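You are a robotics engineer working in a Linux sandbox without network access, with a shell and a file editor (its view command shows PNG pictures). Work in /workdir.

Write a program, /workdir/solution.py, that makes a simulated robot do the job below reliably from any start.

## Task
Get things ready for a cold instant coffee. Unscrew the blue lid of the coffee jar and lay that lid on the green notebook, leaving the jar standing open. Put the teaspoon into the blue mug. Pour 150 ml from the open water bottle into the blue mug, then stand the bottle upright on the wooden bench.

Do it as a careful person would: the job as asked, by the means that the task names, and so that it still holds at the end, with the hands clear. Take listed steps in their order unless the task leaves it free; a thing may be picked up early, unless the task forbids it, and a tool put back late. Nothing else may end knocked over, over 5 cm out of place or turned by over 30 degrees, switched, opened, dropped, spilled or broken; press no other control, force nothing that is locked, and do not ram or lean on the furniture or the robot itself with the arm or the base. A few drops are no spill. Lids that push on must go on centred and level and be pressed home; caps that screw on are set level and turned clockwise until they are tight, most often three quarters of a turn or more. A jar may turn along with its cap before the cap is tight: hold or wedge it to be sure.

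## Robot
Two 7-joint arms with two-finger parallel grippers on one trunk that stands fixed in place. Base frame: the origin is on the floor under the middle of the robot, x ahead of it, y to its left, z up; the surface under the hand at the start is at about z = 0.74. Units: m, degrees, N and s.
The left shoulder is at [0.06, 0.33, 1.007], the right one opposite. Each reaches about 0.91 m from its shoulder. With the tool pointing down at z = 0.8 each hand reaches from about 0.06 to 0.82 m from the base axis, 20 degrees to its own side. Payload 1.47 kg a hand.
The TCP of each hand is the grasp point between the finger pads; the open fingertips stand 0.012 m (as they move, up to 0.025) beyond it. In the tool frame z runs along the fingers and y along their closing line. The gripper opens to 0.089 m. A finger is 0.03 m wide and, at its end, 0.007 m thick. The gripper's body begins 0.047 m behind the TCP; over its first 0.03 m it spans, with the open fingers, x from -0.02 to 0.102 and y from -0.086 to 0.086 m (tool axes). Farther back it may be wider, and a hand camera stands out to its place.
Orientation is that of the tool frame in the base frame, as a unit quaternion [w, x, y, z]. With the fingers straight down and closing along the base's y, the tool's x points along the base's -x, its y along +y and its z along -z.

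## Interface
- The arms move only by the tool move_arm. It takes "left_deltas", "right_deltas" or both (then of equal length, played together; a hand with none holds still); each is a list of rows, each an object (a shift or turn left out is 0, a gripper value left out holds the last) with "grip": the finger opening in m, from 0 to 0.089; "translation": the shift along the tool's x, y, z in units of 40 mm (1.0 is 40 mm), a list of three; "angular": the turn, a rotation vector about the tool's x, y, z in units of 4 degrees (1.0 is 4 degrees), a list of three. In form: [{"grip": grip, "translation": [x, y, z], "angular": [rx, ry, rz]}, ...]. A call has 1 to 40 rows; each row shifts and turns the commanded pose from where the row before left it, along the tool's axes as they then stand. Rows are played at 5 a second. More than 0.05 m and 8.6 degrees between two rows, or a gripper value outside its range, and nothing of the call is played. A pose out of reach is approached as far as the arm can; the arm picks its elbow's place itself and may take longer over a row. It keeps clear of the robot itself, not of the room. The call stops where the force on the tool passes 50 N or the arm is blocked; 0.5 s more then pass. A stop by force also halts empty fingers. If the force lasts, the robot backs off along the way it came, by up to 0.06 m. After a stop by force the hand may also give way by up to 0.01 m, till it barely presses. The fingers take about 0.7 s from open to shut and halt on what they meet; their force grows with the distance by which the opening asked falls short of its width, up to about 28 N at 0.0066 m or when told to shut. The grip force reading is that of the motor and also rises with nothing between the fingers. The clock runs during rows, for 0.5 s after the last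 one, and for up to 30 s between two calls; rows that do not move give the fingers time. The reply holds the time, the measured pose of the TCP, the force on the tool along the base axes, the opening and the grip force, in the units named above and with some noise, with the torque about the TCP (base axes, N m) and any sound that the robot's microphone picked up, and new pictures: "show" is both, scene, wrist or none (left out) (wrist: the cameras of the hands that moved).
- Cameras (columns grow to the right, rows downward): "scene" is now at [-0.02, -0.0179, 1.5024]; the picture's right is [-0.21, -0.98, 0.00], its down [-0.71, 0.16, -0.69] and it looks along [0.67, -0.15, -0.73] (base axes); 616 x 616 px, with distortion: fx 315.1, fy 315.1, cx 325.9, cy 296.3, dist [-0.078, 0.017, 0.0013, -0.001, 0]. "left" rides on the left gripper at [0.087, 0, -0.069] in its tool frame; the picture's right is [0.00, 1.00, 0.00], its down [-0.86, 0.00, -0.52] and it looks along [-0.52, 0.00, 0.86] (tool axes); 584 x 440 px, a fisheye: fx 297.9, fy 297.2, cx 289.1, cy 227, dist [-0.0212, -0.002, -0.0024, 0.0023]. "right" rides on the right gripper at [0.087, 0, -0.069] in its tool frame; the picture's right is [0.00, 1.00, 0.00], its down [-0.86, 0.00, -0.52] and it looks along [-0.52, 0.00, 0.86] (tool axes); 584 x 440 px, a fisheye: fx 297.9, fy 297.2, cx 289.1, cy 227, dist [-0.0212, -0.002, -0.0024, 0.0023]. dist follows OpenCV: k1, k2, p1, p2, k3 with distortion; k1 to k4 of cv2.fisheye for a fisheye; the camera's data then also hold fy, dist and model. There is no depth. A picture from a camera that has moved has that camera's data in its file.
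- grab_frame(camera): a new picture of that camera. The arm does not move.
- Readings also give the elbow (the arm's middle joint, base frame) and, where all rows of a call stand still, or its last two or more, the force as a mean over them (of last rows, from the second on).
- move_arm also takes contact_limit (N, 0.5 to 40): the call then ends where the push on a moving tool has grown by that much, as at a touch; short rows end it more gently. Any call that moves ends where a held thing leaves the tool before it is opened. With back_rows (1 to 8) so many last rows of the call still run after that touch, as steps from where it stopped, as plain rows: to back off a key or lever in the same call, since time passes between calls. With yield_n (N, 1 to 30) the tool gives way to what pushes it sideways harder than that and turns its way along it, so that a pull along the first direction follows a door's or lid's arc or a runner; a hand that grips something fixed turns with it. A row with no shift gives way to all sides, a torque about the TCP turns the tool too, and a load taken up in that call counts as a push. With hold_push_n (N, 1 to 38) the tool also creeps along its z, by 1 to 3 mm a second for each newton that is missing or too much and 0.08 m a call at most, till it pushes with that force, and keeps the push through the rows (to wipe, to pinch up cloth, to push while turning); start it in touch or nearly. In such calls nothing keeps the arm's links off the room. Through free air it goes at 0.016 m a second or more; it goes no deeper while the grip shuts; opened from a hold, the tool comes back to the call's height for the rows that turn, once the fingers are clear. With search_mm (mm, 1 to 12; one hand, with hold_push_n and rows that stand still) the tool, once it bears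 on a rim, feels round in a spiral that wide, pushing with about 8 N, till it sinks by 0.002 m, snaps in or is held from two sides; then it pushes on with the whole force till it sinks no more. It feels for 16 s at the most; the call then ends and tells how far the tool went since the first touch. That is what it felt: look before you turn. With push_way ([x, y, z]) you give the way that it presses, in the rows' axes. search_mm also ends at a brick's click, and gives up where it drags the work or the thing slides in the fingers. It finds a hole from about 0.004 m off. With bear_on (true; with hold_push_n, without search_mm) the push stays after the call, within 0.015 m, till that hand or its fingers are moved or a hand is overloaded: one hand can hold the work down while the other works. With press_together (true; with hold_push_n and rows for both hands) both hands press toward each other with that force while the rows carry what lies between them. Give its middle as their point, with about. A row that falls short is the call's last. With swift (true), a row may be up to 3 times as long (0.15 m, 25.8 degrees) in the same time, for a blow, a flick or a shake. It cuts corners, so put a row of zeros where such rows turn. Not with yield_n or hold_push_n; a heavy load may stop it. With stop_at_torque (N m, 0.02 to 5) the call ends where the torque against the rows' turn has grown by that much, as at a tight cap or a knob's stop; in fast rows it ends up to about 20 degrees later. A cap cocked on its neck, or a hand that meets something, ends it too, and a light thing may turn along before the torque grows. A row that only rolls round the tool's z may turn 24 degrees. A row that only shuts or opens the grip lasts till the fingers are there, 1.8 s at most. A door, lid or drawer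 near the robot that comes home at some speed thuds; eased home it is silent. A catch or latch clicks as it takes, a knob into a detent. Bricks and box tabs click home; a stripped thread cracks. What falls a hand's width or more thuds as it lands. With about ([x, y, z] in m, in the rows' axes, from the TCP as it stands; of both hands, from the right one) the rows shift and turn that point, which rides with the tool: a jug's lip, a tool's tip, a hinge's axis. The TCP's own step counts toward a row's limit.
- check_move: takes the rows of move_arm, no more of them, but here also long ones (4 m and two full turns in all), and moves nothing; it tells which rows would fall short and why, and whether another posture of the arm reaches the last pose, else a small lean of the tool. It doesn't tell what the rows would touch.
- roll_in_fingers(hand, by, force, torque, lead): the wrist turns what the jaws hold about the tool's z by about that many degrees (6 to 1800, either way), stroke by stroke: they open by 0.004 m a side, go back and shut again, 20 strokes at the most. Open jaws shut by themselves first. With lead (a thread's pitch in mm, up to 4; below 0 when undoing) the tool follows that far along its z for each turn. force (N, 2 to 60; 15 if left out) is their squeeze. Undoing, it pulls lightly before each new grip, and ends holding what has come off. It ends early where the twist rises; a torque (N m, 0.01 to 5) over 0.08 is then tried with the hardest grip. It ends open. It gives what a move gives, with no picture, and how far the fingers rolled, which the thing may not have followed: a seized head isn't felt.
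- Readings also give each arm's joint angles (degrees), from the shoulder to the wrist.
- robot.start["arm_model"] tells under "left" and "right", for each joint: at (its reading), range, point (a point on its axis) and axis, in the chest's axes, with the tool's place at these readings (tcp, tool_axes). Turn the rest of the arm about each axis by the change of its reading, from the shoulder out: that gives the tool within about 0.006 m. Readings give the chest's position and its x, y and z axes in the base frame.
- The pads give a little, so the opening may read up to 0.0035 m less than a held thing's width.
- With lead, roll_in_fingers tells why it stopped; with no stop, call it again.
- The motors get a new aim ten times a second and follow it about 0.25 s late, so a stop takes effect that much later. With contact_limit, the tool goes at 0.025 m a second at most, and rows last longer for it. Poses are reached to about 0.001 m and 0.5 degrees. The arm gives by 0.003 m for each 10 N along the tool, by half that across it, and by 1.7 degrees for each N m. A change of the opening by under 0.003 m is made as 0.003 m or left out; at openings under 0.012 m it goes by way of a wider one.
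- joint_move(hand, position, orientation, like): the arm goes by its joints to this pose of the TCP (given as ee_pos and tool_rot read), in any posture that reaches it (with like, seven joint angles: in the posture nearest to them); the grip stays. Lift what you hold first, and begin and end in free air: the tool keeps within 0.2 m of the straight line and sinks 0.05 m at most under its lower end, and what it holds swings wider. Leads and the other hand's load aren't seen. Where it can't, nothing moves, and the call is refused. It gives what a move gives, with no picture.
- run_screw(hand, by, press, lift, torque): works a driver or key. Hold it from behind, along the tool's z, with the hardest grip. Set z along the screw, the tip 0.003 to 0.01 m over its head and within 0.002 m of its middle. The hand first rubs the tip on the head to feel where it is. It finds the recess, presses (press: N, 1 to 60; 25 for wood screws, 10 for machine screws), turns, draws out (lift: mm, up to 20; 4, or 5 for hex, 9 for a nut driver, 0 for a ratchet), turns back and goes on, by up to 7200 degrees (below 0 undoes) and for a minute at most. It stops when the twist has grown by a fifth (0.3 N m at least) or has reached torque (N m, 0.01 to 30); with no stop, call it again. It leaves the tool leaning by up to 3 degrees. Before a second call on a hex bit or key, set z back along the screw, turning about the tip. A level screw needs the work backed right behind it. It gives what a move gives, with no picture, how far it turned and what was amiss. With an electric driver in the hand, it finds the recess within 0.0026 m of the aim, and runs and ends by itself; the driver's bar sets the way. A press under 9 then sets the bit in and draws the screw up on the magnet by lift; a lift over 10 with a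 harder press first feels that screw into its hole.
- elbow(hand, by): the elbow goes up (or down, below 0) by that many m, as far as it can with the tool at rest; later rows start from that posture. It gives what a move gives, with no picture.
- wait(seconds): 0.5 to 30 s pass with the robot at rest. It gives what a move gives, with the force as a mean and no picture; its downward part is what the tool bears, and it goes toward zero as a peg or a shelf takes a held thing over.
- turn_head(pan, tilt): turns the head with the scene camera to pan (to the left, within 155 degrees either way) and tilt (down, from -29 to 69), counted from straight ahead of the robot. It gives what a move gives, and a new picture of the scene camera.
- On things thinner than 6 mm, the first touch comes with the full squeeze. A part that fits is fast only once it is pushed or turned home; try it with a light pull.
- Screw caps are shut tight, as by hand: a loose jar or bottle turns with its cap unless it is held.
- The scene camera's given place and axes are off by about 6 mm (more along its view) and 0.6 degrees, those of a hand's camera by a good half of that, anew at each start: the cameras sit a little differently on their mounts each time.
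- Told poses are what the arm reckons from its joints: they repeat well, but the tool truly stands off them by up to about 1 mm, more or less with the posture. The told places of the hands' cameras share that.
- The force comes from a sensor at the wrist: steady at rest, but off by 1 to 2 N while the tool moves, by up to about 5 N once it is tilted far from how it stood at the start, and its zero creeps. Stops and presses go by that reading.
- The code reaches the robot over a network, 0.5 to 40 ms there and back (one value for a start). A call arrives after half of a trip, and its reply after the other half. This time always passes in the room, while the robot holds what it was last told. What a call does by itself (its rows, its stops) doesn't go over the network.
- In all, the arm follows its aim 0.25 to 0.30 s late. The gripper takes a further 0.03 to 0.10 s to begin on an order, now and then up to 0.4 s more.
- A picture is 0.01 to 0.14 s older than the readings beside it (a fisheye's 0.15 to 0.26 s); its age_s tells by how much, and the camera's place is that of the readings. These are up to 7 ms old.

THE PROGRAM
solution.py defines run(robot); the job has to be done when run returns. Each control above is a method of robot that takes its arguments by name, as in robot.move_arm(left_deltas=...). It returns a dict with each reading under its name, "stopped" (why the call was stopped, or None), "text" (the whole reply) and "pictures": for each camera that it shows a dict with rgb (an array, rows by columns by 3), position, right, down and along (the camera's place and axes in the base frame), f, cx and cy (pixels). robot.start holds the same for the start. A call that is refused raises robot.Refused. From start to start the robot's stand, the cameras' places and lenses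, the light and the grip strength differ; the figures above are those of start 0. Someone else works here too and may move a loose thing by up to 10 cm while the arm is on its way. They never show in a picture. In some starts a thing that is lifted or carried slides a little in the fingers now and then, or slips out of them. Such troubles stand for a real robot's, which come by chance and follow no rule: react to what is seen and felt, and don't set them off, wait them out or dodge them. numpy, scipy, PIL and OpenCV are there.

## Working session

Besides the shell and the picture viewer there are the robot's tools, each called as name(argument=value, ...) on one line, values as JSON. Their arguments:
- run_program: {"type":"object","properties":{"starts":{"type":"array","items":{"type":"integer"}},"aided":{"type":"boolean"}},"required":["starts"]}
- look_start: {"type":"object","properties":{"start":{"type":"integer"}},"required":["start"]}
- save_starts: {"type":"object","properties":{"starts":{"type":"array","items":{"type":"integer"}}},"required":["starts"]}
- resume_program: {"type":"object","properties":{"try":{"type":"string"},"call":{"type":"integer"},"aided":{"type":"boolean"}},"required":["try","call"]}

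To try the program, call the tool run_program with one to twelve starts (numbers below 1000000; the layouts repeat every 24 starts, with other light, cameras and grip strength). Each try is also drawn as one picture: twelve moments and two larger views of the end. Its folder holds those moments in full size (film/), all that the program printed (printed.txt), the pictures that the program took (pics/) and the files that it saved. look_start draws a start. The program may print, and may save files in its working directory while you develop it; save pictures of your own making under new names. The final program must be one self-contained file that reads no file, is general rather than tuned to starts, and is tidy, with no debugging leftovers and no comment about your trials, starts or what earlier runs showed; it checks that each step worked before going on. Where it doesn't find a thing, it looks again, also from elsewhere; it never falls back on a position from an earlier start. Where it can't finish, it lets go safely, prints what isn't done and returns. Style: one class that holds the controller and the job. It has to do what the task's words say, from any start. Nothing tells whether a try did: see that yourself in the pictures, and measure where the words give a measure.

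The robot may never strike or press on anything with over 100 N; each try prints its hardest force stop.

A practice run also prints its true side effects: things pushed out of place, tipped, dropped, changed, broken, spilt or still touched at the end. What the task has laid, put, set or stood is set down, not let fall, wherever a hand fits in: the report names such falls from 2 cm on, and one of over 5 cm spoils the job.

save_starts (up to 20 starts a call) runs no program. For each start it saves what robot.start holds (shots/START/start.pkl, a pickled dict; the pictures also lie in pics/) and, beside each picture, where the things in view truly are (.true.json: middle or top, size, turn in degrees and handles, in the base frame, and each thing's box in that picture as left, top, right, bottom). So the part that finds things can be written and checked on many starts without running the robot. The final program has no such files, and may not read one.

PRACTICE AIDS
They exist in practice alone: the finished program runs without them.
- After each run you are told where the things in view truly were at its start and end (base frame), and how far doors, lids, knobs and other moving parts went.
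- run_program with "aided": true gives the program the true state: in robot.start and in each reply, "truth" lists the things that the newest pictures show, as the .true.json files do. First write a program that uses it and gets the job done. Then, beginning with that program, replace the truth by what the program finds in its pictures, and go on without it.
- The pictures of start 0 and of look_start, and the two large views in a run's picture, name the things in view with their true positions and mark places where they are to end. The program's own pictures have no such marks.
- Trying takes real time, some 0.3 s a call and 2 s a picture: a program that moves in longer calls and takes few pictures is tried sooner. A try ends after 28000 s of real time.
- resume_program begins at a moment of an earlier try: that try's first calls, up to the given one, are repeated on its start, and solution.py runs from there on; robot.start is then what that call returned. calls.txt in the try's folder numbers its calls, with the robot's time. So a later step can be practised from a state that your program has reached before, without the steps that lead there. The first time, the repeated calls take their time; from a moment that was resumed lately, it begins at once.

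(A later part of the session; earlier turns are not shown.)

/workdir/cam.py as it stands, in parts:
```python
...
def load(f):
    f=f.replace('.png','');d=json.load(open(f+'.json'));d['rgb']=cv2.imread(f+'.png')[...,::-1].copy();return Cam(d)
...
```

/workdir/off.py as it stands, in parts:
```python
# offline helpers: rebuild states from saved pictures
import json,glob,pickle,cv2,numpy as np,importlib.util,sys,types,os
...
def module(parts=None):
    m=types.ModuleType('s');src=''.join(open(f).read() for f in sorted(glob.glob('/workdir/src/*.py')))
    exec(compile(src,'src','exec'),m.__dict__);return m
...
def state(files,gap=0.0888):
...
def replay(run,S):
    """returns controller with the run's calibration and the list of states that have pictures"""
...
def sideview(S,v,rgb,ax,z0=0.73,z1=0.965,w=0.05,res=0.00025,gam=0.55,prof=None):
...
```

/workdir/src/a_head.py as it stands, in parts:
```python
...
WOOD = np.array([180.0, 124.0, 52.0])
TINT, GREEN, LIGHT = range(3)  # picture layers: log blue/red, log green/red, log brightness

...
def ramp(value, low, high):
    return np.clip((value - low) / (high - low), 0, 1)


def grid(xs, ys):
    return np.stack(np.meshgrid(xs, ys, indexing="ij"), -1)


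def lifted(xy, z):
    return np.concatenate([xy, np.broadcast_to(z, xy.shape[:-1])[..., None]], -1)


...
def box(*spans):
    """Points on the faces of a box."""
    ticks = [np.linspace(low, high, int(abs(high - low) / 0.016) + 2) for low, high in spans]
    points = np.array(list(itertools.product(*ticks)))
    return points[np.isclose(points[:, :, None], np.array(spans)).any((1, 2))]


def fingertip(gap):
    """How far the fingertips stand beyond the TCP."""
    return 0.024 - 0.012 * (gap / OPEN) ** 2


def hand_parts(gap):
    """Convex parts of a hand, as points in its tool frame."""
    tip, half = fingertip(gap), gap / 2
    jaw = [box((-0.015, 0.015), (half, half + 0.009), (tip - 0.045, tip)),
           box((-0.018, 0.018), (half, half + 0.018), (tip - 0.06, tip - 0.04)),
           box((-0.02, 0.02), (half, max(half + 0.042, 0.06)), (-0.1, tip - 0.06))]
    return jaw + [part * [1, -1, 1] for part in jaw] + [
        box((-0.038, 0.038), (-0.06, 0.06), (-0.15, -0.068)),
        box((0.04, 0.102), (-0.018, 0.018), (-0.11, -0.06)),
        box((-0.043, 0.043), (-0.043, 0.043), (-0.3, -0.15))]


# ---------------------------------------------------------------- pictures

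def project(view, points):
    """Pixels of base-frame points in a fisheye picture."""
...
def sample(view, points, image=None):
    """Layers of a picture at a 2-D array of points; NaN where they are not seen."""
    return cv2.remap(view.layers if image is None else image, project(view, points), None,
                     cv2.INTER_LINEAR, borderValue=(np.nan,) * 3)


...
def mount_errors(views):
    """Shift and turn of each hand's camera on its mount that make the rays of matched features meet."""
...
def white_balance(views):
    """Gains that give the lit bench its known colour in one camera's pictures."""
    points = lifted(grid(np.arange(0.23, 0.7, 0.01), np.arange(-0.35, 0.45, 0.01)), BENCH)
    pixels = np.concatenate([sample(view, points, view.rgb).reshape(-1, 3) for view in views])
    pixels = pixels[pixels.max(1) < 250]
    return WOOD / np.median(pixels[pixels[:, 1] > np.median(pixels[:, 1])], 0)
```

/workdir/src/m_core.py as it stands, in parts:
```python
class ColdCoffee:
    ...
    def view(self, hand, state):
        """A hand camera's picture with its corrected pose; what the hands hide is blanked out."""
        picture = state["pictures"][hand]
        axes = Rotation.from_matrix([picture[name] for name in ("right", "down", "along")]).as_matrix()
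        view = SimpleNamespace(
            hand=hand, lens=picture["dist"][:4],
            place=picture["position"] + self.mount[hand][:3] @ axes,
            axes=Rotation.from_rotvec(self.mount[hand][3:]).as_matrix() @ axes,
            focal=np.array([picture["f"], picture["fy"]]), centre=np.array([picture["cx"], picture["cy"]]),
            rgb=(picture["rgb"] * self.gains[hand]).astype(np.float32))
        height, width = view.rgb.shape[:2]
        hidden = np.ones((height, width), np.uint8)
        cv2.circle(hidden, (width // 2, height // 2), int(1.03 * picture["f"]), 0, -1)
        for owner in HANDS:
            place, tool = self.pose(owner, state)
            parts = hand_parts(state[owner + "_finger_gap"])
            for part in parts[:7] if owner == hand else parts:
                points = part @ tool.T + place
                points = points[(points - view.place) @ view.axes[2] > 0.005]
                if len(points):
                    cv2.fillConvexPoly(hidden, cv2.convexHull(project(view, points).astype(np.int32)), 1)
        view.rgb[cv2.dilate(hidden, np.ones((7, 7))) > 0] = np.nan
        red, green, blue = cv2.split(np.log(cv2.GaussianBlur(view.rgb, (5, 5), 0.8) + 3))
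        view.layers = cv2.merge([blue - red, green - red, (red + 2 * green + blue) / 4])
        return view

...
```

View /workdir/v/a.png

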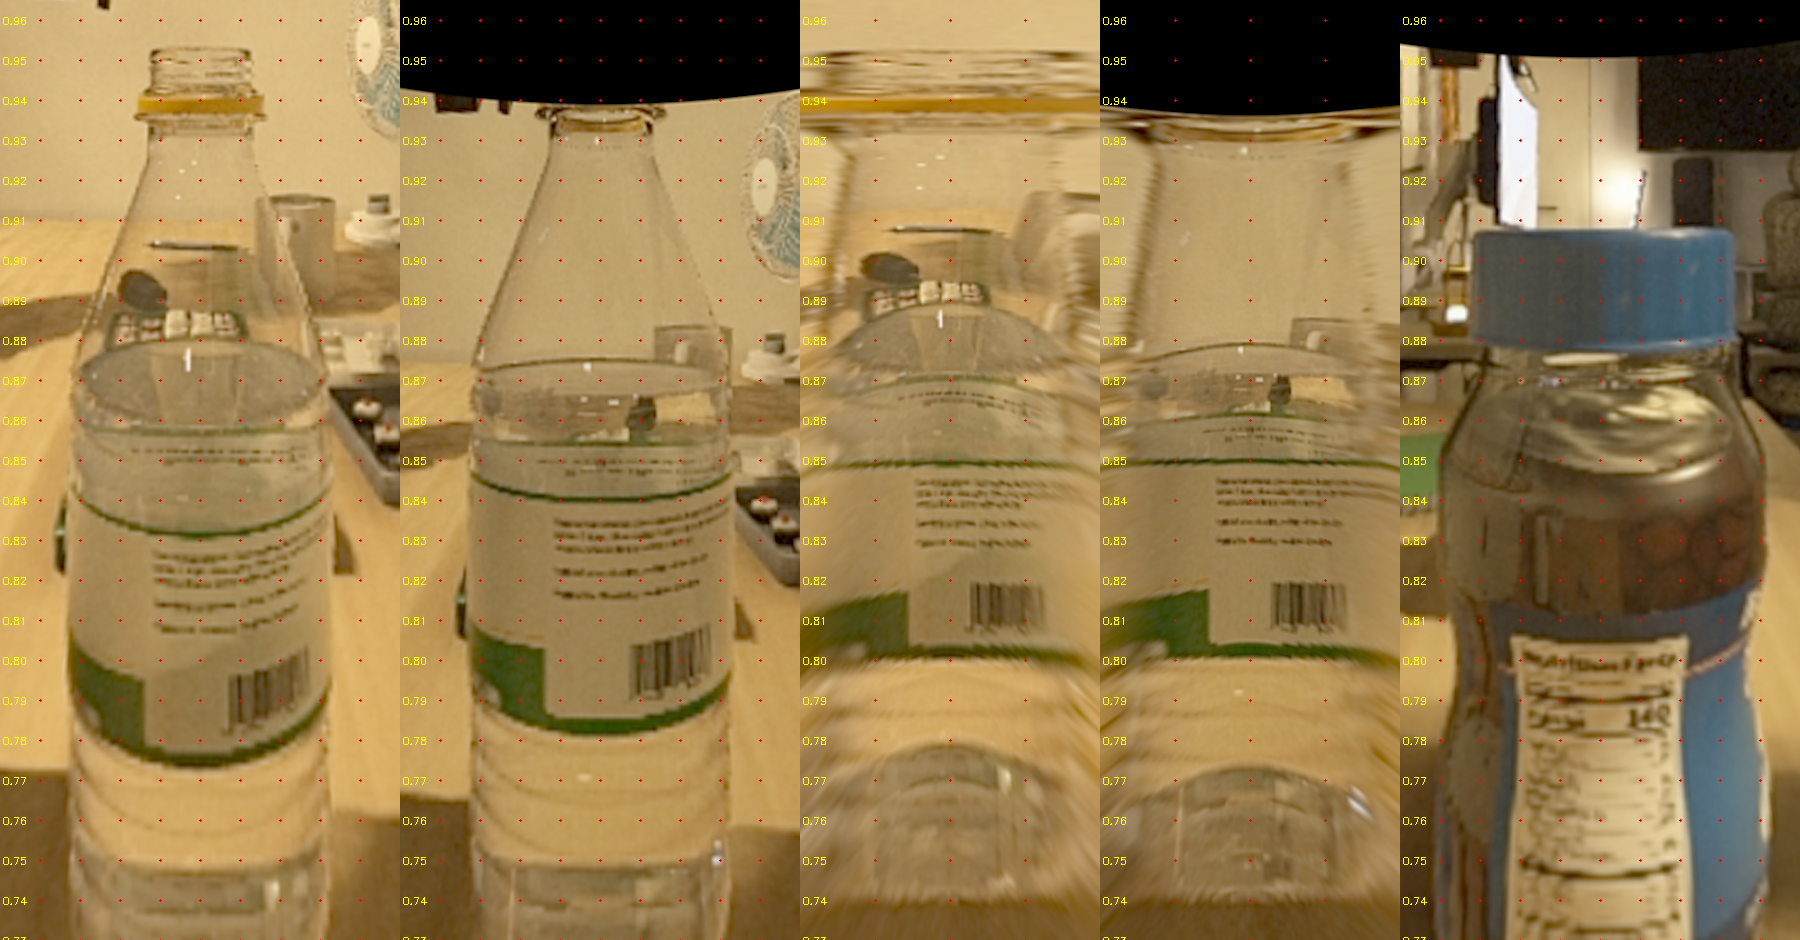

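```bash
cd /workdir && cat >> off.py <<'E'
def topview(S,v,rgb,ctr,z,w=0.05,res=0.00025,gam=0.5,circles=()):
    u=np.arange(w,-w,-res);X=S.lifted(S.grid(u,u)+ctr,z)
    im=(255*(cv2.remap(rgb,S.project(v,X),None,cv2.INTER_CUBIC)/255.)**gam).astype(np.uint8)[...,::-1].copy()
    for r in circles:
        for a in np.radians(np.arange(0,360,15)):cv2.circle(im,(int(round((w+r*np.cos(a))/res)),int(round((w+r*np.sin(a))/res))),1,(0,0,255),-1)
    return im
E
cat > t3.py <<'E'
from off import *
from scipy.optimize import least_squares
S=module();c,sts=replay('runs/011_start0',S)
def V(k):
    st=sts[4+k];h=list(st['pictures'])[0];return c.view(h,st),st['pictures'][h]['rgb']
M=np.array((0.35,-0.2))
ims=[np.hstack([topview(S,*V(k),M,z,circles=cc) for z,cc in((0.835,(0.035,0.039)),(0.745,(0.03,0.035)),(0.75,(0.03,0.035)))]+[sideview(S,*V(k-3),M,0.735,0.835+1e-6)[:400]]) for k in(6,7)]
cv2.imwrite('v/a.png',np.vstack(ims))
# fit floor circle: edge points along radial lines in both views
pts=[]
for k in(6,7):
    v,rgb=V(k);g=np.log(cv2.GaussianBlur(rgb.astype(np.float32).mean(2),(0,0),0.7)+3)
    a=np.radians(np.arange(0,360,4));r=np.arange(0.026,0.038,0.0001)
    X=S.lifted(M+r[None,:,None]*np.stack([np.cos(a),np.sin(a)],-1)[:,None],0.745)
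    p=cv2.remap(g,S.project(v,X),None,cv2.INTER_CUBIC);p=cv2.GaussianBlur(p,(15,3),3);i=np.argmax(np.diff(p,axis=1),1)
    P=X[np.arange(len(a)),i];d=P-v.place
    top=v.place+d*((0.835-v.place[2])/d[:,2])[:,None];ok=np.linalg.norm(top[:,:2]-M,axis=1)<0.031
    pts+=[(v.place,dd) for dd in d[ok]];print(v.place,ok.sum(),np.round(r[i][ok][::6],4))
O=np.array([p[0] for p in pts]);D=np.array([p[1] for p in pts])
f=lambda x:(np.linalg.norm((O+D*((x[2]-O[:,2])/D[:,2])[:,None])[:,:2]-x[:2],axis=1)-x[3])*1000
r=least_squares(f,[0.35,-0.2,0.745,0.032],loss='cauchy',f_scale=0.3);print(r.x,np.median(abs(r.fun)))
E
python3 t3.py
```

```text
[ 0.3855 -0.2457  1.0162] 48 [0.0333 0.0333 0.0327 0.0331 0.0335 0.0337 0.0341 0.0346]
[ 0.3479 -0.1946  1.011 ] 90 [0.0371 0.0337 0.0331 0.0325 0.0324 0.0324 0.0327 0.0331 0.0338 0.0348 0.035  0.0356 0.0356 0.0358 0.0346]
[ 0.3503 -0.2015  0.749   0.0335] 0.1024904157788109
```

View /workdir/v/a.png

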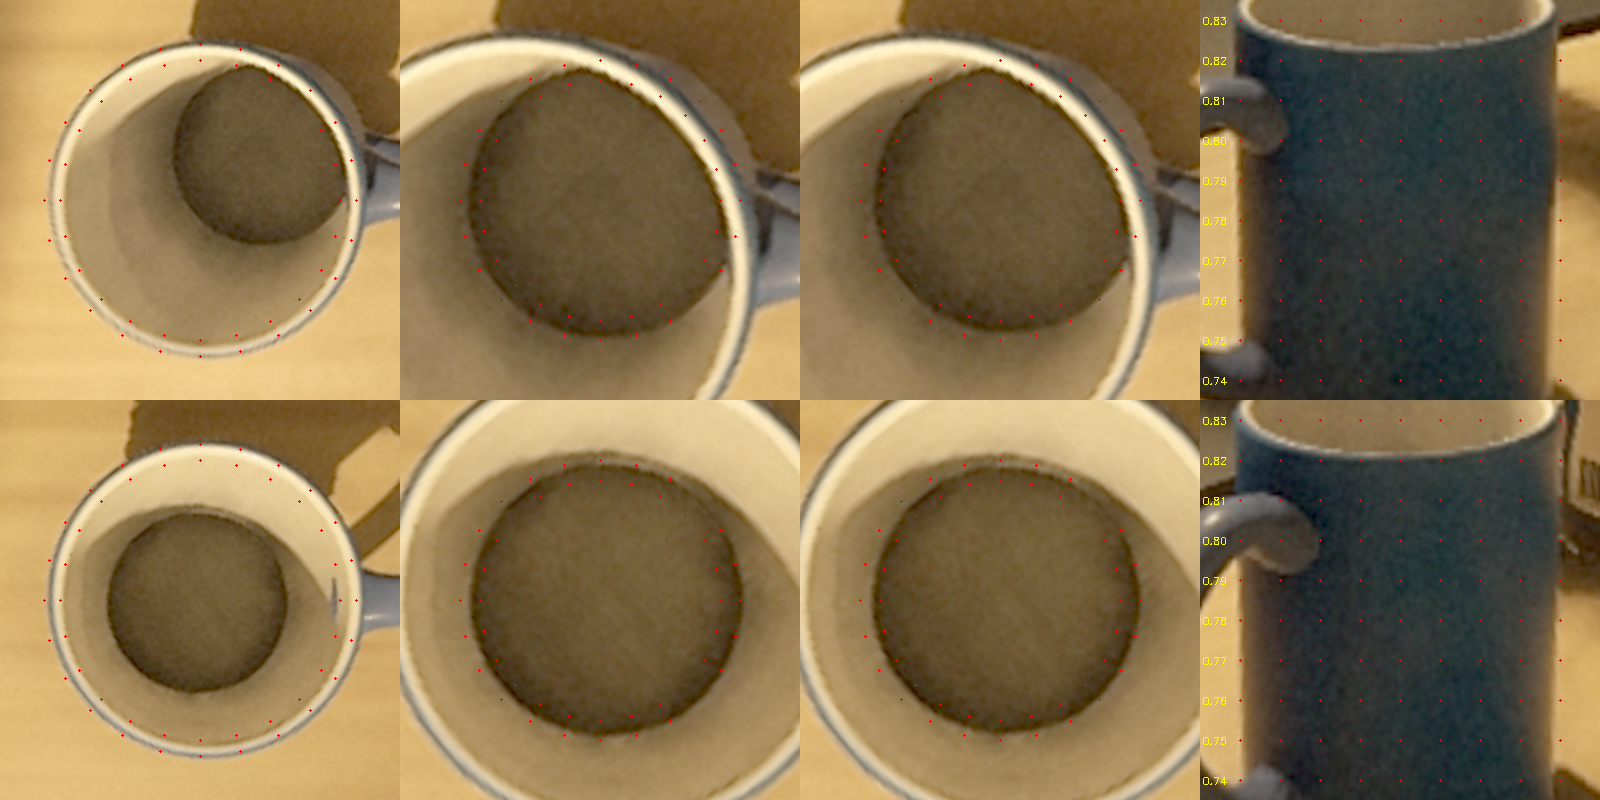

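```bash
cd /workdir && cat > t3.py <<'E'
from off import *
S=module();c,sts=replay('runs/011_start0',S)
def V(k):
    st=sts[4+k];h=list(st['pictures'])[0];return c.view(h,st),st['pictures'][h]['rgb']
ims=[];res=0.000125
def dr(v,rgb,X,a0):
    im=(255*(cv2.remap(rgb,S.project(v,X),None,cv2.INTER_CUBIC)/255.)**0.5).astype(np.uint8)[...,::-1].copy()
    for y in np.arange(0.07,0.235,0.01):
        x=int(round((y-0.065)/res));cv2.putText(im,'%.2f'%y,(x-12,10),0,0.35,(0,255,255))
        for j in range(0,im.shape[0],40):cv2.circle(im,(x,j),1,(0,0,255) if j!=a0 else (255,255,0),-1)
    return im
ys=np.arange(0.065,0.235,res)
for k in(11,13):
    v,rgb=V(k);print(v.place);ims.append(dr(v,rgb,S.lifted(S.grid(np.arange(0.35,0.31,-res),ys),0.747),160))
for k in(12,):
    v,rgb=V(k);print(v.place);G=S.grid(np.arange(0.78,0.72,-res),ys);ims.append(dr(v,rgb,np.stack([0.33+0*G[...,0],G[...,1],G[...,0]],-1),320))
cv2.imwrite('v/a.png',np.vstack(ims))
E
python3 t3.py
```

```text
[0.3312 0.1868 0.9138]
[0.2929 0.2312 0.9072]
[0.4296 0.22   0.926 ]
```

View /workdir/v/a.png

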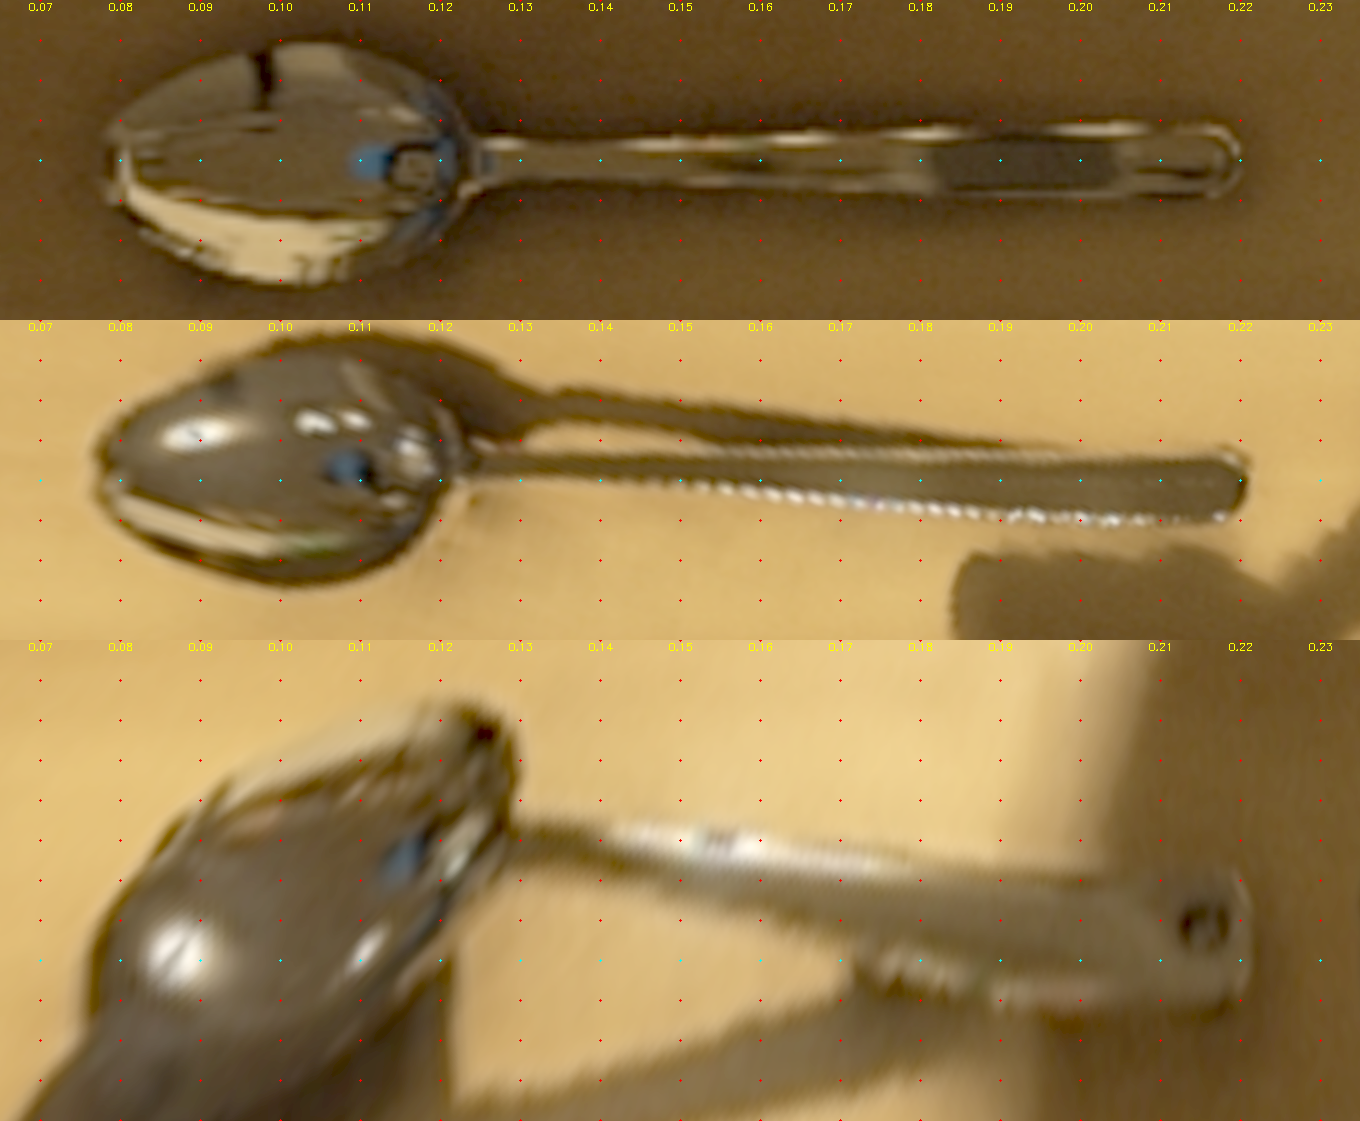

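```bash
cd /workdir && python3 - <<'E'
import re
s=open('src/a_head.py').read()
s=s.replace('TINT, GREEN, LIGHT = range(3)  # picture layers: log blue/red, log green/red, log brightness',
'''# Layers of a picture: log of blue/red, log of green/red, log of brightness, strength of edges.
TINT, GREEN, LIGHT, EDGE = range(4)''')
s=s.replace('borderValue=(np.nan,) * 3','borderValue=(np.nan,) * 4')
old=s[s.index('def hand_parts'):s.index('# ---------------------------------------------------------------- pictures')]
new='''def tube(radii, heights):
    """Points on rings about the z axis."""
    angles = np.radians(np.arange(0, 360, 20))
    return np.array([[r * np.cos(a), r * np.sin(a), z] for r, z in np.broadcast(radii, heights) for a in angles])


def hand_parts(gap):
    """Convex parts of a hand as points in its tool frame; its own camera sees the first seven."""
    tip, half = fingertip(gap), gap / 2
    jaw = [box((-0.015, 0.015), (half, half + 0.008), (tip - 0.045, tip)),
           box((-0.018, 0.018), (half, half + 0.016), (tip - 0.06, tip - 0.04)),
           box((-0.02, 0.02), (half, max(half + 0.042, 0.055)), (-0.08, tip - 0.062))]
    return jaw + [part * [1, -1, 1] for part in jaw] + [
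        box((-0.03, 0.03), (-0.052, 0.052), (-0.075, -0.055)),
        box((0.04, 0.105), (-0.016, 0.016), (-0.11, -0.058)),
        tube(0.053, np.linspace(-0.15, -0.075, 6)),
        tube(0.048, np.linspace(-0.3, -0.15, 9))]


'''
s=s.replace(old,new)
open('src/a_head.py','w').write(s)
s=open('src/m_core.py').read()
s=s.replace('''        view.layers = cv2.merge([blue - red, green - red, (red + 2 * green + blue) / 4])
''','''        light = (red + 2 * green + blue) / 4
        edge = np.hypot(cv2.Sobel(light, -1, 1, 0), cv2.Sobel(light, -1, 0, 1)) / 8
        view.layers = cv2.merge([blue - red, green - red, light, cv2.blur(ramp(edge, 0.02, 0.08), (3, 3))])
''')
open('src/m_core.py','w').write(s)
E
cat > src/b_find.py <<'E'


# ---------------------------------------------------------------- what the things look like
# A cue function takes a view, an array of supposed places and the width of its probes. It gives,
# for each place, a row of marks up to 1 that tell how well the picture bears that place out.

LID_RADIUS, LID_HEIGHT, JAR_TOP = 0.033, 0.026, 0.906
MUG_RADIUS, MUG_TOP = 0.039, 0.835
BOTTLE_RADIUS, BOTTLE_TOP = 0.032, 0.953
NOTEBOOK_TOP = 0.753
NEAR, FAR, SIDES = np.arange(-75, 76, 15), np.arange(105, 256, 15), np.array([[-90], [90]])


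def around(view, places, radius, z, degrees):
    """Layers on circles about upright axes; 0 degrees faces the camera and 90 is on the outline."""
    radius, z, angle = (a.ravel() for a in np.broadcast_arrays(radius, z, np.radians(degrees)))
    offset = (view.place[:2] - places[:, :2]) @ [[1], [1j]]
    skew = np.minimum(radius / np.abs(offset), 0.9)
    spoke = (np.cos(angle) + skew + 1j * np.sqrt(1 - skew ** 2) * np.sin(angle)) / (1 + skew * np.cos(angle))
    spoke = radius * spoke * offset / np.abs(offset)
    return sample(view, lifted(places[:, None, :2] + np.stack([spoke.real, spoke.imag], -1), z))


def step(view, places, radius, z, degrees, out, up):
    """Layers just within a circular edge, less those just beyond it."""
    return (around(view, places, radius - out, z - up, degrees)
            - around(view, places, radius + out, z + up, degrees))


def lid_cues(view, places, width, top=JAR_TOP):
    edges = [step(view, places, LID_RADIUS, top, FAR, width, width),
             step(view, places, LID_RADIUS, top - np.array([0.005, 0.012, 0.02]), SIDES, 1.4 * width, 0),
             step(view, places, LID_RADIUS, top - LID_HEIGHT, NEAR, width, -width)]
    fill = around(view, places, np.array([[0.008], [0.022]]), top - 0.008, np.arange(0, 360, 45))
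    return [np.tanh(np.hstack(edges)[..., TINT] / 0.5), 2 * ramp(fill[..., TINT], -0.5, -0.1) - 1]


def mug_cues(view, places, width):
    outline = [step(view, places, MUG_RADIUS, MUG_TOP, FAR, width, width),
               step(view, places, MUG_RADIUS, np.array([0.77, 0.79, 0.81, 0.825]), SIDES, 1.4 * width, 0),
               -step(view, places, MUG_RADIUS - 0.002, MUG_TOP, NEAR, width, -width)]
    wall = around(view, places, MUG_RADIUS, np.array([[0.785], [0.81]]), NEAR[2:-2])
    mouth = around(view, places, 0.025, MUG_TOP, np.arange(0, 360, 45))
    return [np.tanh(np.hstack(outline)[..., TINT] / 0.25), ramp(wall[..., TINT], -0.8, -0.3),
            -ramp(mouth[..., TINT], -0.5, -0.1)]


def bottle_cues(view, places, width):
    label = around(view, places, BOTTLE_RADIUS, np.array([[0.826], [0.84]]), NEAR[1:-1:2])
    sides = step(view, places, BOTTLE_RADIUS, np.array([0.81, 0.82, 0.83, 0.84]), SIDES, 1.4 * width, 0)
    hem = step(view, places, BOTTLE_RADIUS, 0.8005, NEAR, width, -width)
    ring = around(view, places, 0.0155, 0.9385, NEAR)
    pale = ramp(label[..., TINT], -1.1, -0.9) * ramp(label[..., TINT], -0.2, -0.45)
    return [2 * pale - 1, np.tanh(np.abs(sides[..., GREEN]) / 0.1), np.tanh(hem[..., GREEN] / 0.2),
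            ramp(ring[..., TINT], -1.25, -1.65)]


def notebook_cues(view, places, _width):
    cover = around(view, places, np.array([[0.03], [0.06], [0.085], [0.1]]), NOTEBOOK_TOP, np.arange(0, 360, 20))
    return [ramp(cover[..., GREEN], -0.15, 0.1) * ramp(cover[..., TINT], -0.1, -0.35)]


def spoon_cues(view, places, width):
    """A spoon's place is the middle of its bowl and the azimuth from its handle to its bowl."""
    def edges(along, across, z):
        along, across, z = (a.ravel() for a in np.broadcast_arrays(along, across, z))
        spoke = (along + 1j * across) * np.exp(1j * np.radians(places[:, 2:]))
        return sample(view, lifted(places[:, None, :2] + np.stack([spoke.real, spoke.imag], -1), z))[..., EDGE]

    angles = np.radians(np.arange(-150, 151, 25))
    bowl = [edges((0.022 + grown) * np.cos(angles), (0.0148 + grown) * np.sin(angles), 0.751)
            for grown in (-0.002, 0.006 + width)]
    along = np.linspace(-0.032, -0.112, 13)
    z = np.interp(along, [-0.118, -0.022], [0.743, 0.754])
    handle = [edges(along, across, z) for across in (-0.003, 0.003, -0.014, 0.014)]
    return [bowl[0] - bowl[1], (handle[0] + handle[1] - handle[2] - handle[3]) / 2]


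def rate(cues, views, places, width):
    """Mean mark of each place; a place that is mostly out of sight can't do well."""
    marks = [np.hstack(cues(view, places, width)) for view in views]
    seen = sum(np.isfinite(part).sum(1) for part in marks)
    return sum(np.nansum(part, 1) for part in marks) / np.maximum(seen, marks[0].shape[1] * 0.5 * (0.4 + len(views)))


def best_place(cues, views, places):
    """The best of the supposed places, refined, and its mark."""
    place = places[np.argmax(rate(cues, views, places, 0.003))]
    offsets = np.array(list(itertools.product(range(-4, 5), repeat=len(place)))) * [1, 1, 700][:len(place)]
    for spacing, width in ((0.0015, 0.002), (0.0006, 0.0012)):
        places = place + spacing * offsets
        marks = rate(cues, views, places, width)
        place = np.average(places, 0, np.exp((marks - marks.max()) / 0.01))
    return place, rate(cues, views, place[None], 0.002)[0]


def locate(cues, views, middle, reach):
    """Searches the square of that reach about a point for a thing; gives its place and mark."""
    xs, ys = (np.arange(max(c - reach, low), min(c + reach, high), 0.005)
              for c, low, high in zip(middle, (0.21, -0.48), (0.78, 0.5)))
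    places = grid(xs, ys).reshape(-1, 2)
    if cues is spoon_cues:
        def bowl_cues(*args):
            return spoon_cues(*args)[:1]
        bowls = places[np.argsort(-rate(bowl_cues, views, lifted(places, 0.0), 0.003))[:300]]
        places = np.array([[*bowl, azimuth] for bowl in bowls for azimuth in range(-180, 180, 4)])
    return best_place(cues, views, places)
E
cat > t4.py <<'E'
from off import *
import time
S=module()
C={'lid':S.lid_cues,'mug':S.mug_cues,'bottle':S.bottle_cues,'book':S.notebook_cues,'spoon':S.spoon_cues}
def truth(y0):return {'lid':(0.34,y0-0.03),'mug':(0.35,y0-0.2),'bottle':(0.54,y0-0.05),'book':(0.58,y0-0.23),'spoon':(0.33,y0+0.102,-90)}
if __name__=='__main__':
  for s,y0 in ((0,0),(1,.1),(2,.05),(4,.1),(9,0),(13,.1)):
    sts=[state(glob.glob(f'runs/010_start{s}/pics/{n}_*t.png')) for n in('000','001','002','004','005')]
    c=S.ColdCoffee(types.SimpleNamespace(start=sts[0]))
    V=[c.view(h,st) for st in sts for h in S.HANDS]
    c.gains={h:S.white_balance([v for v in V if v.hand==h]) for h in S.HANDS}
    c.mount=S.mount_errors(V)
    V=[c.view(h,st) for st in sts for h in S.HANDS]
    pickle.dump(V,open(f'v/V{s}.pkl','wb'))
    for n,cu in C.items():
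        t=time.time();p,m=S.locate(cu,V[-4:],(0.5,0),1);T=np.array(truth(y0)[n]);t=time.time()-t
        o=f'{s} {n:6} {np.round((p-T)*[1000,1000,1][:len(T)],1)} {m:.2f} t{t:.1f} |'
        for v in V:
            p,m=S.locate(cu,[v],T[:2],0.1);o+=' %4.1f/%.2f'%(min(99,1000*np.linalg.norm((p-T)[:2])),m)
        print(o)
E
python3 t4.py
```

```text
0 lid    [-1.5 -1.3] 0.75 t0.6 |  2.6/0.84  1.9/0.87 23.6/0.43  1.2/0.82 27.6/0.47  2.2/0.88  1.8/0.64  2.1/0.85  4.3/0.69  3.2/0.90
0 mug    [-2. -1.] 0.69 t0.7 |  1.9/0.80  1.1/0.68 30.1/0.35  2.2/0.61 99.0/0.38  2.5/0.60  2.9/0.80  2.3/0.50  2.8/0.75  2.8/0.67
0 bottle [ 1.2 -0.4] 0.54 t0.5 |  2.0/0.73  1.8/0.60 99.0/0.82  0.9/0.62  2.1/0.45 99.0/0.47  0.8/0.61  2.5/0.49  0.8/0.75  1.5/0.43
0 book   [ -2.4 -11.6] 0.77 t0.8 | 10.9/0.83 15.9/0.84 31.0/0.74 15.6/0.83 99.0/0.04 33.0/0.93 80.4/0.22 11.0/0.86 34.6/0.59 20.4/0.92
0 spoon  [7.7 7.1 3.1] 0.64 t1.2 |  5.0/0.82  3.1/0.62  8.8/0.78 11.0/0.63  9.8/0.72 52.5/0.54  6.8/0.77 14.5/0.56  7.5/0.82 12.9/0.55
1 lid    [ 0.2 -0.4] 0.94 t0.6 |  1.3/0.96  1.3/0.96  0.6/0.92 27.5/0.20  1.2/0.92 99.0/0.13  0.6/0.92  1.7/0.97  0.5/0.90  0.9/0.97
1 mug    [-0.4 -1.1] 0.66 t0.7 |  6.4/0.61  3.3/0.52  4.2/0.77  1.0/0.61 99.0/0.46  1.2/0.67  6.0/0.67  0.7/0.75  6.7/0.70  0.9/0.71
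1 bottle [1.  0.8] 0.68 t0.5 |  0.5/0.91  2.1/0.88  1.6/0.83  0.8/0.69  1.4/0.75 25.4/0.21 99.0/0.82  0.2/0.49  2.0/0.83  0.9/0.61
1 book   [  0.8 -10.5] 0.76 t0.8 | 10.5/0.82  5.2/0.82 22.0/0.76 16.5/0.84 34.6/0.35  9.0/0.90 49.9/0.67  8.3/0.85 20.1/0.70  6.8/0.88
1 spoon  [7.2 0.2 1. ] 0.52 t1.2 |  2.9/0.72  9.0/0.65  6.9/0.65 30.5/0.54  7.4/0.66 99.0/0.50  7.2/0.72 31.4/0.49  6.5/0.85 65.0/0.52
2 lid    [-1.7 -0.2] 0.92 t0.6 |  1.9/0.97  2.0/0.98 41.4/0.71 16.9/0.28  3.5/0.97  2.1/0.60  1.1/0.97  2.0/0.96  3.2/0.89  3.3/0.96
2 mug    [-2.8 -0.6] 0.63 t0.7 |  2.7/0.75  1.5/0.66  6.4/0.62  3.1/0.49 99.0/0.56  4.0/0.67  5.6/0.80  3.2/0.61  6.5/0.75  3.3/0.71
2 bottle [-0.  -0.1] 0.64 t0.5 |  0.3/0.94  1.5/0.91  0.7/0.82  0.5/0.76  1.9/0.58  1.5/0.43  1.8/0.73  3.9/0.46  0.9/0.80  1.4/0.61
2 book   [ -3.2 -19.1] 0.75 t0.8 | 13.8/0.82  5.8/0.81 45.4/0.72 16.5/0.86 78.6/0.14  9.8/0.91 70.5/0.36  8.6/0.86 28.0/0.64  5.4/0.89
2 spoon  [8.8 4.7 5.1] 0.66 t1.2 |  4.6/0.80  3.2/0.69  5.9/0.78 35.5/0.64  5.1/0.72 99.0/0.54  6.1/0.74 10.3/0.59  5.6/0.84 11.7/0.59
4 lid    [-2.1  0.5] 0.95 t0.6 |  1.8/0.94  2.1/0.92  1.0/0.91 29.9/0.12  2.8/0.92 94.7/0.11  1.6/0.93  2.9/0.98  1.8/0.92  3.3/0.98
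4 mug    [-2.2 -1.1] 0.63 t0.7 |  3.9/0.61 80.2/0.34  4.2/0.75  1.7/0.65 21.7/0.44  3.4/0.68  6.3/0.67  2.4/0.74  5.5/0.63  3.0/0.72
4 bottle [-0.1  1.2] 0.68 t0.5 |  1.2/0.87  1.5/0.79  0.8/0.85  0.6/0.67  1.3/0.76 10.0/0.22  1.2/0.78  0.4/0.53  1.2/0.82  1.3/0.62
4 book   [ -2.5 -10.7] 0.76 t0.8 | 11.0/0.81 15.0/0.83 35.3/0.76 14.9/0.84 35.5/0.33  8.6/0.90 51.6/0.67  7.7/0.85 22.9/0.70  5.3/0.89
4 spoon  [8.3 1.3 3.4] 0.47 t1.2 |  3.6/0.75  8.1/0.56  5.2/0.70 99.0/0.40  5.5/0.69 99.0/0.55  7.3/0.66 24.9/0.43  6.6/0.73 95.5/0.48
9 lid    [-1.2 -1.9] 0.75 t0.6 |  1.4/0.79  2.2/0.91 23.4/0.50  8.3/0.68 27.3/0.40  2.7/0.86  4.0/0.67  3.0/0.86  3.5/0.70  3.8/0.88
9 mug    [-2.9 -0.8] 0.68 t0.7 |  1.5/0.80  1.8/0.72 25.6/0.39  2.0/0.60 99.0/0.30  2.8/0.61  4.0/0.78  3.3/0.49  3.2/0.75  2.9/0.70
9 bottle [ 0.5 -0.5] 0.52 t0.5 |  1.3/0.78  1.1/0.67 99.0/0.82  0.8/0.58  2.6/0.48 99.0/0.49  0.7/0.65 99.0/0.38  0.6/0.75  1.5/0.38
9 book   [ -3.5 -10.4] 0.75 t0.8 | 12.6/0.74  7.0/0.81 49.6/0.73 15.2/0.84 99.0/0.04 16.7/0.92 86.7/0.18 11.3/0.87 34.7/0.54 29.7/0.91
9 spoon  [7.5 4.1 3.2] 0.63 t1.2 |  6.8/0.82  6.9/0.70  8.9/0.79 13.8/0.55 11.2/0.70 99.0/0.54  6.3/0.78 92.5/0.59  7.4/0.80 16.7/0.54
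13 lid    [-0.1  0.1] 0.93 t0.6 |  0.3/0.88  1.4/0.68  1.2/0.90 27.5/0.30  0.5/0.91 99.0/0.19  0.9/0.93  1.1/0.98  0.4/0.88  2.5/0.97
13 mug    [-0.4 -1.8] 0.70 t0.8 |  3.8/0.71  0.9/0.50  5.6/0.80  1.2/0.63 99.0/0.45  1.2/0.66  2.6/0.72  1.6/0.71  4.0/0.70  2.0/0.73
13 bottle [-0.4  0.9] 0.66 t0.7 |  1.9/0.87  1.0/0.79  0.8/0.84  0.9/0.68 99.0/0.71  1.4/0.37 99.0/0.83  0.6/0.51  1.1/0.82  2.6/0.66
13 book   [-0.4 -9.9] 0.79 t0.7 | 10.8/0.83 11.7/0.86 10.6/0.79 14.9/0.84 61.6/0.37 10.1/0.89 13.2/0.69  8.3/0.85 22.2/0.76  6.0/0.88
13 spoon  [5.9 0.8 0.5] 0.54 t1.3 |  5.0/0.79  6.9/0.49 50.0/0.61 45.9/0.47  5.8/0.52 99.0/0.50  6.6/0.70 29.4/0.36  5.0/0.84 50.8/0.44
```

```bash
cd /workdir && python3 - <<'E'
s=open('src/b_find.py').read()
old=s[s.index('def spoon_cues'):s.index('def best_place')]
new='''def spoon_cues(view, places, width):
    """A spoon's place is the middle of its bowl and the azimuth from its handle to its bowl."""
    def probe(along, across, z):
        along, across, z = (a.ravel() for a in np.broadcast_arrays(along, across, z))
        spoke = (along + 1j * across) * np.exp(1j * np.radians(places[:, 2:]))
        return sample(view, lifted(places[:, None, :2] + np.stack([spoke.real, spoke.imag], -1), z))

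    def outline(inner, outer, beside):
        return np.tanh(np.abs(inner - outer)[..., LIGHT] / 0.25) + 0.5 * inner[..., EDGE] - 1.5 * beside[..., EDGE]

    angles = np.radians(np.arange(-150, 151, 20))
    bowl = [probe((0.022 + grown) * np.cos(angles), (0.0148 + grown) * np.sin(angles), 0.751)
            for grown in (-width, width, 0.016)]
    along = np.linspace(-0.036, -0.114, 10)
    z = np.interp(along, [-0.118, -0.022], [0.743, 0.754])
    half = np.interp(along, [-0.118, -0.022], [0.0045, 0.003])
    handle = [probe(along, np.array([[-1], [1]]) * (half + grown), z) for grown in (-width, width, 0.016)]
    return [outline(*bowl) / 1.5, outline(*handle) / 1.5]


def rate(cues, views, places, width):
    """Mark of each place: the weakest kind of cue counts most, and what is out of sight counts little."""
    kinds = [np.hstack(kind) for kind in zip(*(cues(view, places, width) for view in views))]
    marks = [np.nansum(kind, 1) / np.maximum(np.isfinite(kind).sum(1), 0.5 * kind.shape[1]) for kind in kinds]
    return 0.65 * np.mean(marks, 0) + 0.35 * np.min(marks, 0)


'''
s=s.replace(old,new)
s=s.replace('''    return [np.tanh(np.hstack(outline)[..., TINT] / 0.25), ramp(wall[..., TINT], -0.8, -0.3),
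            -ramp(mouth[..., TINT], -0.5, -0.1)]''','''    outline = np.hstack(outline)
    return [(np.tanh(outline[..., TINT] / 0.25) + np.tanh(-outline[..., LIGHT] / 0.4)) / 2,
            ramp(wall[..., TINT], -0.9, -0.5), ramp(mouth[..., TINT], -0.1, -0.5)]''')
s=s.replace('''    return [np.tanh(np.hstack(edges)[..., TINT] / 0.5), 2 * ramp(fill[..., TINT], -0.5, -0.1) - 1]''','''    return [np.tanh(np.hstack(edges)[..., TINT] / 0.8), ramp(fill[..., TINT], -0.5, -0.1)]''')
s=s.replace('return [2 * pale - 1,','return [pale,')
open('src/b_find.py','w').write(s)
E
cat > t5.py <<'E'
from t4 import *
names=sys.argv[1:] or list(C)
for n in names:
  cu=C[n]
  for s,y0 in ((0,0),(1,.1),(2,.05),(4,.1),(9,0),(13,.1)):
        V=pickle.load(open(f'v/V{s}.pkl','rb'));T=np.array(truth(y0)[n])
        p,m=S.locate(cu,V[-4:],(0.5,0),1)
        o=f'{s:2} {n:6} {np.round((p-T)*[1000,1000,1][:len(T)],1)} {m:.2f} |'
        for v in V:
            p,m=S.locate(cu,[v],T[:2],0.1);o+=' %4.1f/%.2f'%(min(99,1000*np.linalg.norm((p-T)[:2])),m)
        print(o)
E
python3 t5.py lid mug bottle spoon
```

```text
 0 lid    [-1.1 -1.5] 0.68 |  1.9/0.75  2.1/0.79 20.2/0.56  1.6/0.84 28.2/0.56  2.2/0.78  4.2/0.65  2.2/0.78  3.3/0.63  3.3/0.81
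 1 lid    [ 0.3 -0.5] 0.87 |  1.6/0.90  1.4/0.90  0.4/0.82 27.7/0.22  0.8/0.84 96.4/0.09  0.8/0.84  1.8/0.91  0.6/0.83  0.7/0.91
 2 lid    [-1.3 -0. ] 0.86 |  1.9/0.93  2.2/0.91 52.1/0.76 20.7/0.32  3.7/0.90  2.2/0.75  0.7/0.91  1.9/0.89  2.5/0.79  3.3/0.90
 4 lid    [-1.9  0.7] 0.89 |  1.9/0.87  2.2/0.82  1.5/0.81 34.8/0.13  2.9/0.84 99.0/0.09  1.5/0.85  2.6/0.93  1.6/0.85  2.9/0.92
 9 lid    [-1.2 -2.1] 0.68 |  1.6/0.72  2.3/0.81 21.3/0.52  1.4/0.72 29.4/0.39  2.7/0.76  6.3/0.61  3.3/0.77  2.7/0.64  4.1/0.79
13 lid    [-0.2  0.1] 0.86 |  0.5/0.81  1.5/0.82  1.5/0.80 25.9/0.36  0.7/0.82 97.9/0.07  1.1/0.84  1.3/0.94  0.5/0.81  1.9/0.91
 0 mug    [-1.   2.3] 0.59 |  4.1/0.69  2.0/0.48 78.5/0.27  3.9/0.39 99.0/0.26  5.9/0.56  4.2/0.67  4.6/0.48  4.7/0.68  0.9/0.67
 1 mug    [ 1.8 -2.9] 0.64 |  5.8/0.66 10.8/0.44  5.6/0.84  3.1/0.60 99.0/0.52  3.9/0.66  3.8/0.77  3.5/0.65  4.7/0.80  3.8/0.65
 2 mug    [-0.  -2.2] 0.64 |  4.6/0.67 79.5/0.44  5.0/0.64 77.8/0.45 99.0/0.56  2.4/0.58  2.6/0.74  3.3/0.54  2.9/0.72  3.1/0.61
 4 mug    [-0.7 -3.6] 0.63 |  6.2/0.73 77.3/0.51  4.7/0.87  1.5/0.60 99.0/0.50  3.6/0.65  2.7/0.78  3.6/0.63  5.2/0.78  3.1/0.64
 9 mug    [-1.9  2.4] 0.58 |  7.8/0.74  1.7/0.49 59.0/0.29  5.0/0.45 99.0/0.26  1.5/0.56  5.1/0.67  4.9/0.49  4.8/0.67  1.1/0.67
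13 mug    [ 0.8 -3. ] 0.65 |  5.8/0.81 11.4/0.45  5.9/0.86  2.1/0.55 99.0/0.50  3.2/0.63  5.2/0.81  3.4/0.62  4.7/0.81  3.1/0.65
 0 bottle [ 1.1 -0.4] 0.62 |  2.2/0.39  2.1/0.36  1.5/0.80  1.0/0.66  2.5/0.35  2.6/0.53  1.1/0.37  2.8/0.54  1.2/0.78  1.3/0.50
 1 bottle [0.9 0.8] 0.74 |  0.4/0.44  1.1/0.70  1.9/0.85  0.7/0.71  1.3/0.78  2.0/0.23  1.4/0.81 36.7/0.38  1.7/0.84  1.0/0.64
 2 bottle [-0.3  0.4] 0.70 |  1.2/0.82  1.4/0.87  1.0/0.83  0.9/0.77  1.8/0.35  1.5/0.27  2.0/0.40  1.6/0.46  0.7/0.82  1.9/0.64
 4 bottle [0.  1.2] 0.74 |  1.4/0.87  1.3/0.81  0.9/0.86  1.1/0.70  1.0/0.79 99.0/0.18  0.9/0.80 56.5/0.32  1.0/0.83  1.4/0.64
 9 bottle [ 0.4 -0.4] 0.60 |  1.2/0.80  1.1/0.71  0.7/0.82  0.9/0.62  2.7/0.33  2.1/0.50  0.9/0.38  2.8/0.50  0.4/0.78  1.1/0.46
13 bottle [-0.4  1.2] 0.72 |  0.4/0.86  0.1/0.78  1.1/0.84  0.8/0.69  1.7/0.75  0.9/0.26  1.6/0.81 30.8/0.32  1.1/0.83  1.7/0.63
 0 spoon  [8.2 4.5 3.7] 0.68 |  7.3/0.90  6.1/0.69  9.4/0.91 10.3/0.77  9.1/0.90 59.9/0.39  9.2/0.89 11.0/0.57 10.1/0.90 16.2/0.61
 1 spoon  [ 8.9 -0.5  4.2] 0.56 |  1.3/0.83  7.3/0.57  8.4/0.65 57.3/0.50 11.1/0.82 99.0/0.51  9.4/0.76 30.6/0.43  9.2/0.89 78.1/0.41
 2 spoon  [7.9 4.9 4.8] 0.70 |  5.8/0.91  5.9/0.78  7.7/0.85 31.3/0.57  7.5/0.88 99.0/0.48  7.6/0.90 26.0/0.44  7.8/0.93 15.7/0.50
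 4 spoon  [7.  2.6 4. ] 0.58 |  6.5/0.82  9.5/0.64  8.3/0.81 56.0/0.54  8.5/0.86 99.0/0.53  8.2/0.75 22.8/0.37  9.0/0.88 42.0/0.42
 9 spoon  [8.5 4.5 4.3] 0.69 |  8.8/0.93  1.7/0.74  8.8/0.91 10.6/0.71  8.7/0.91 10.6/0.35  9.0/0.90 10.9/0.64  9.6/0.88 14.2/0.63
13 spoon  [8.3 0.1 5. ] 0.51 |  7.3/0.77  8.4/0.48  8.3/0.59 57.4/0.47  7.9/0.49 99.0/0.50  9.4/0.67 27.2/0.39  8.1/0.90 77.8/0.39
```

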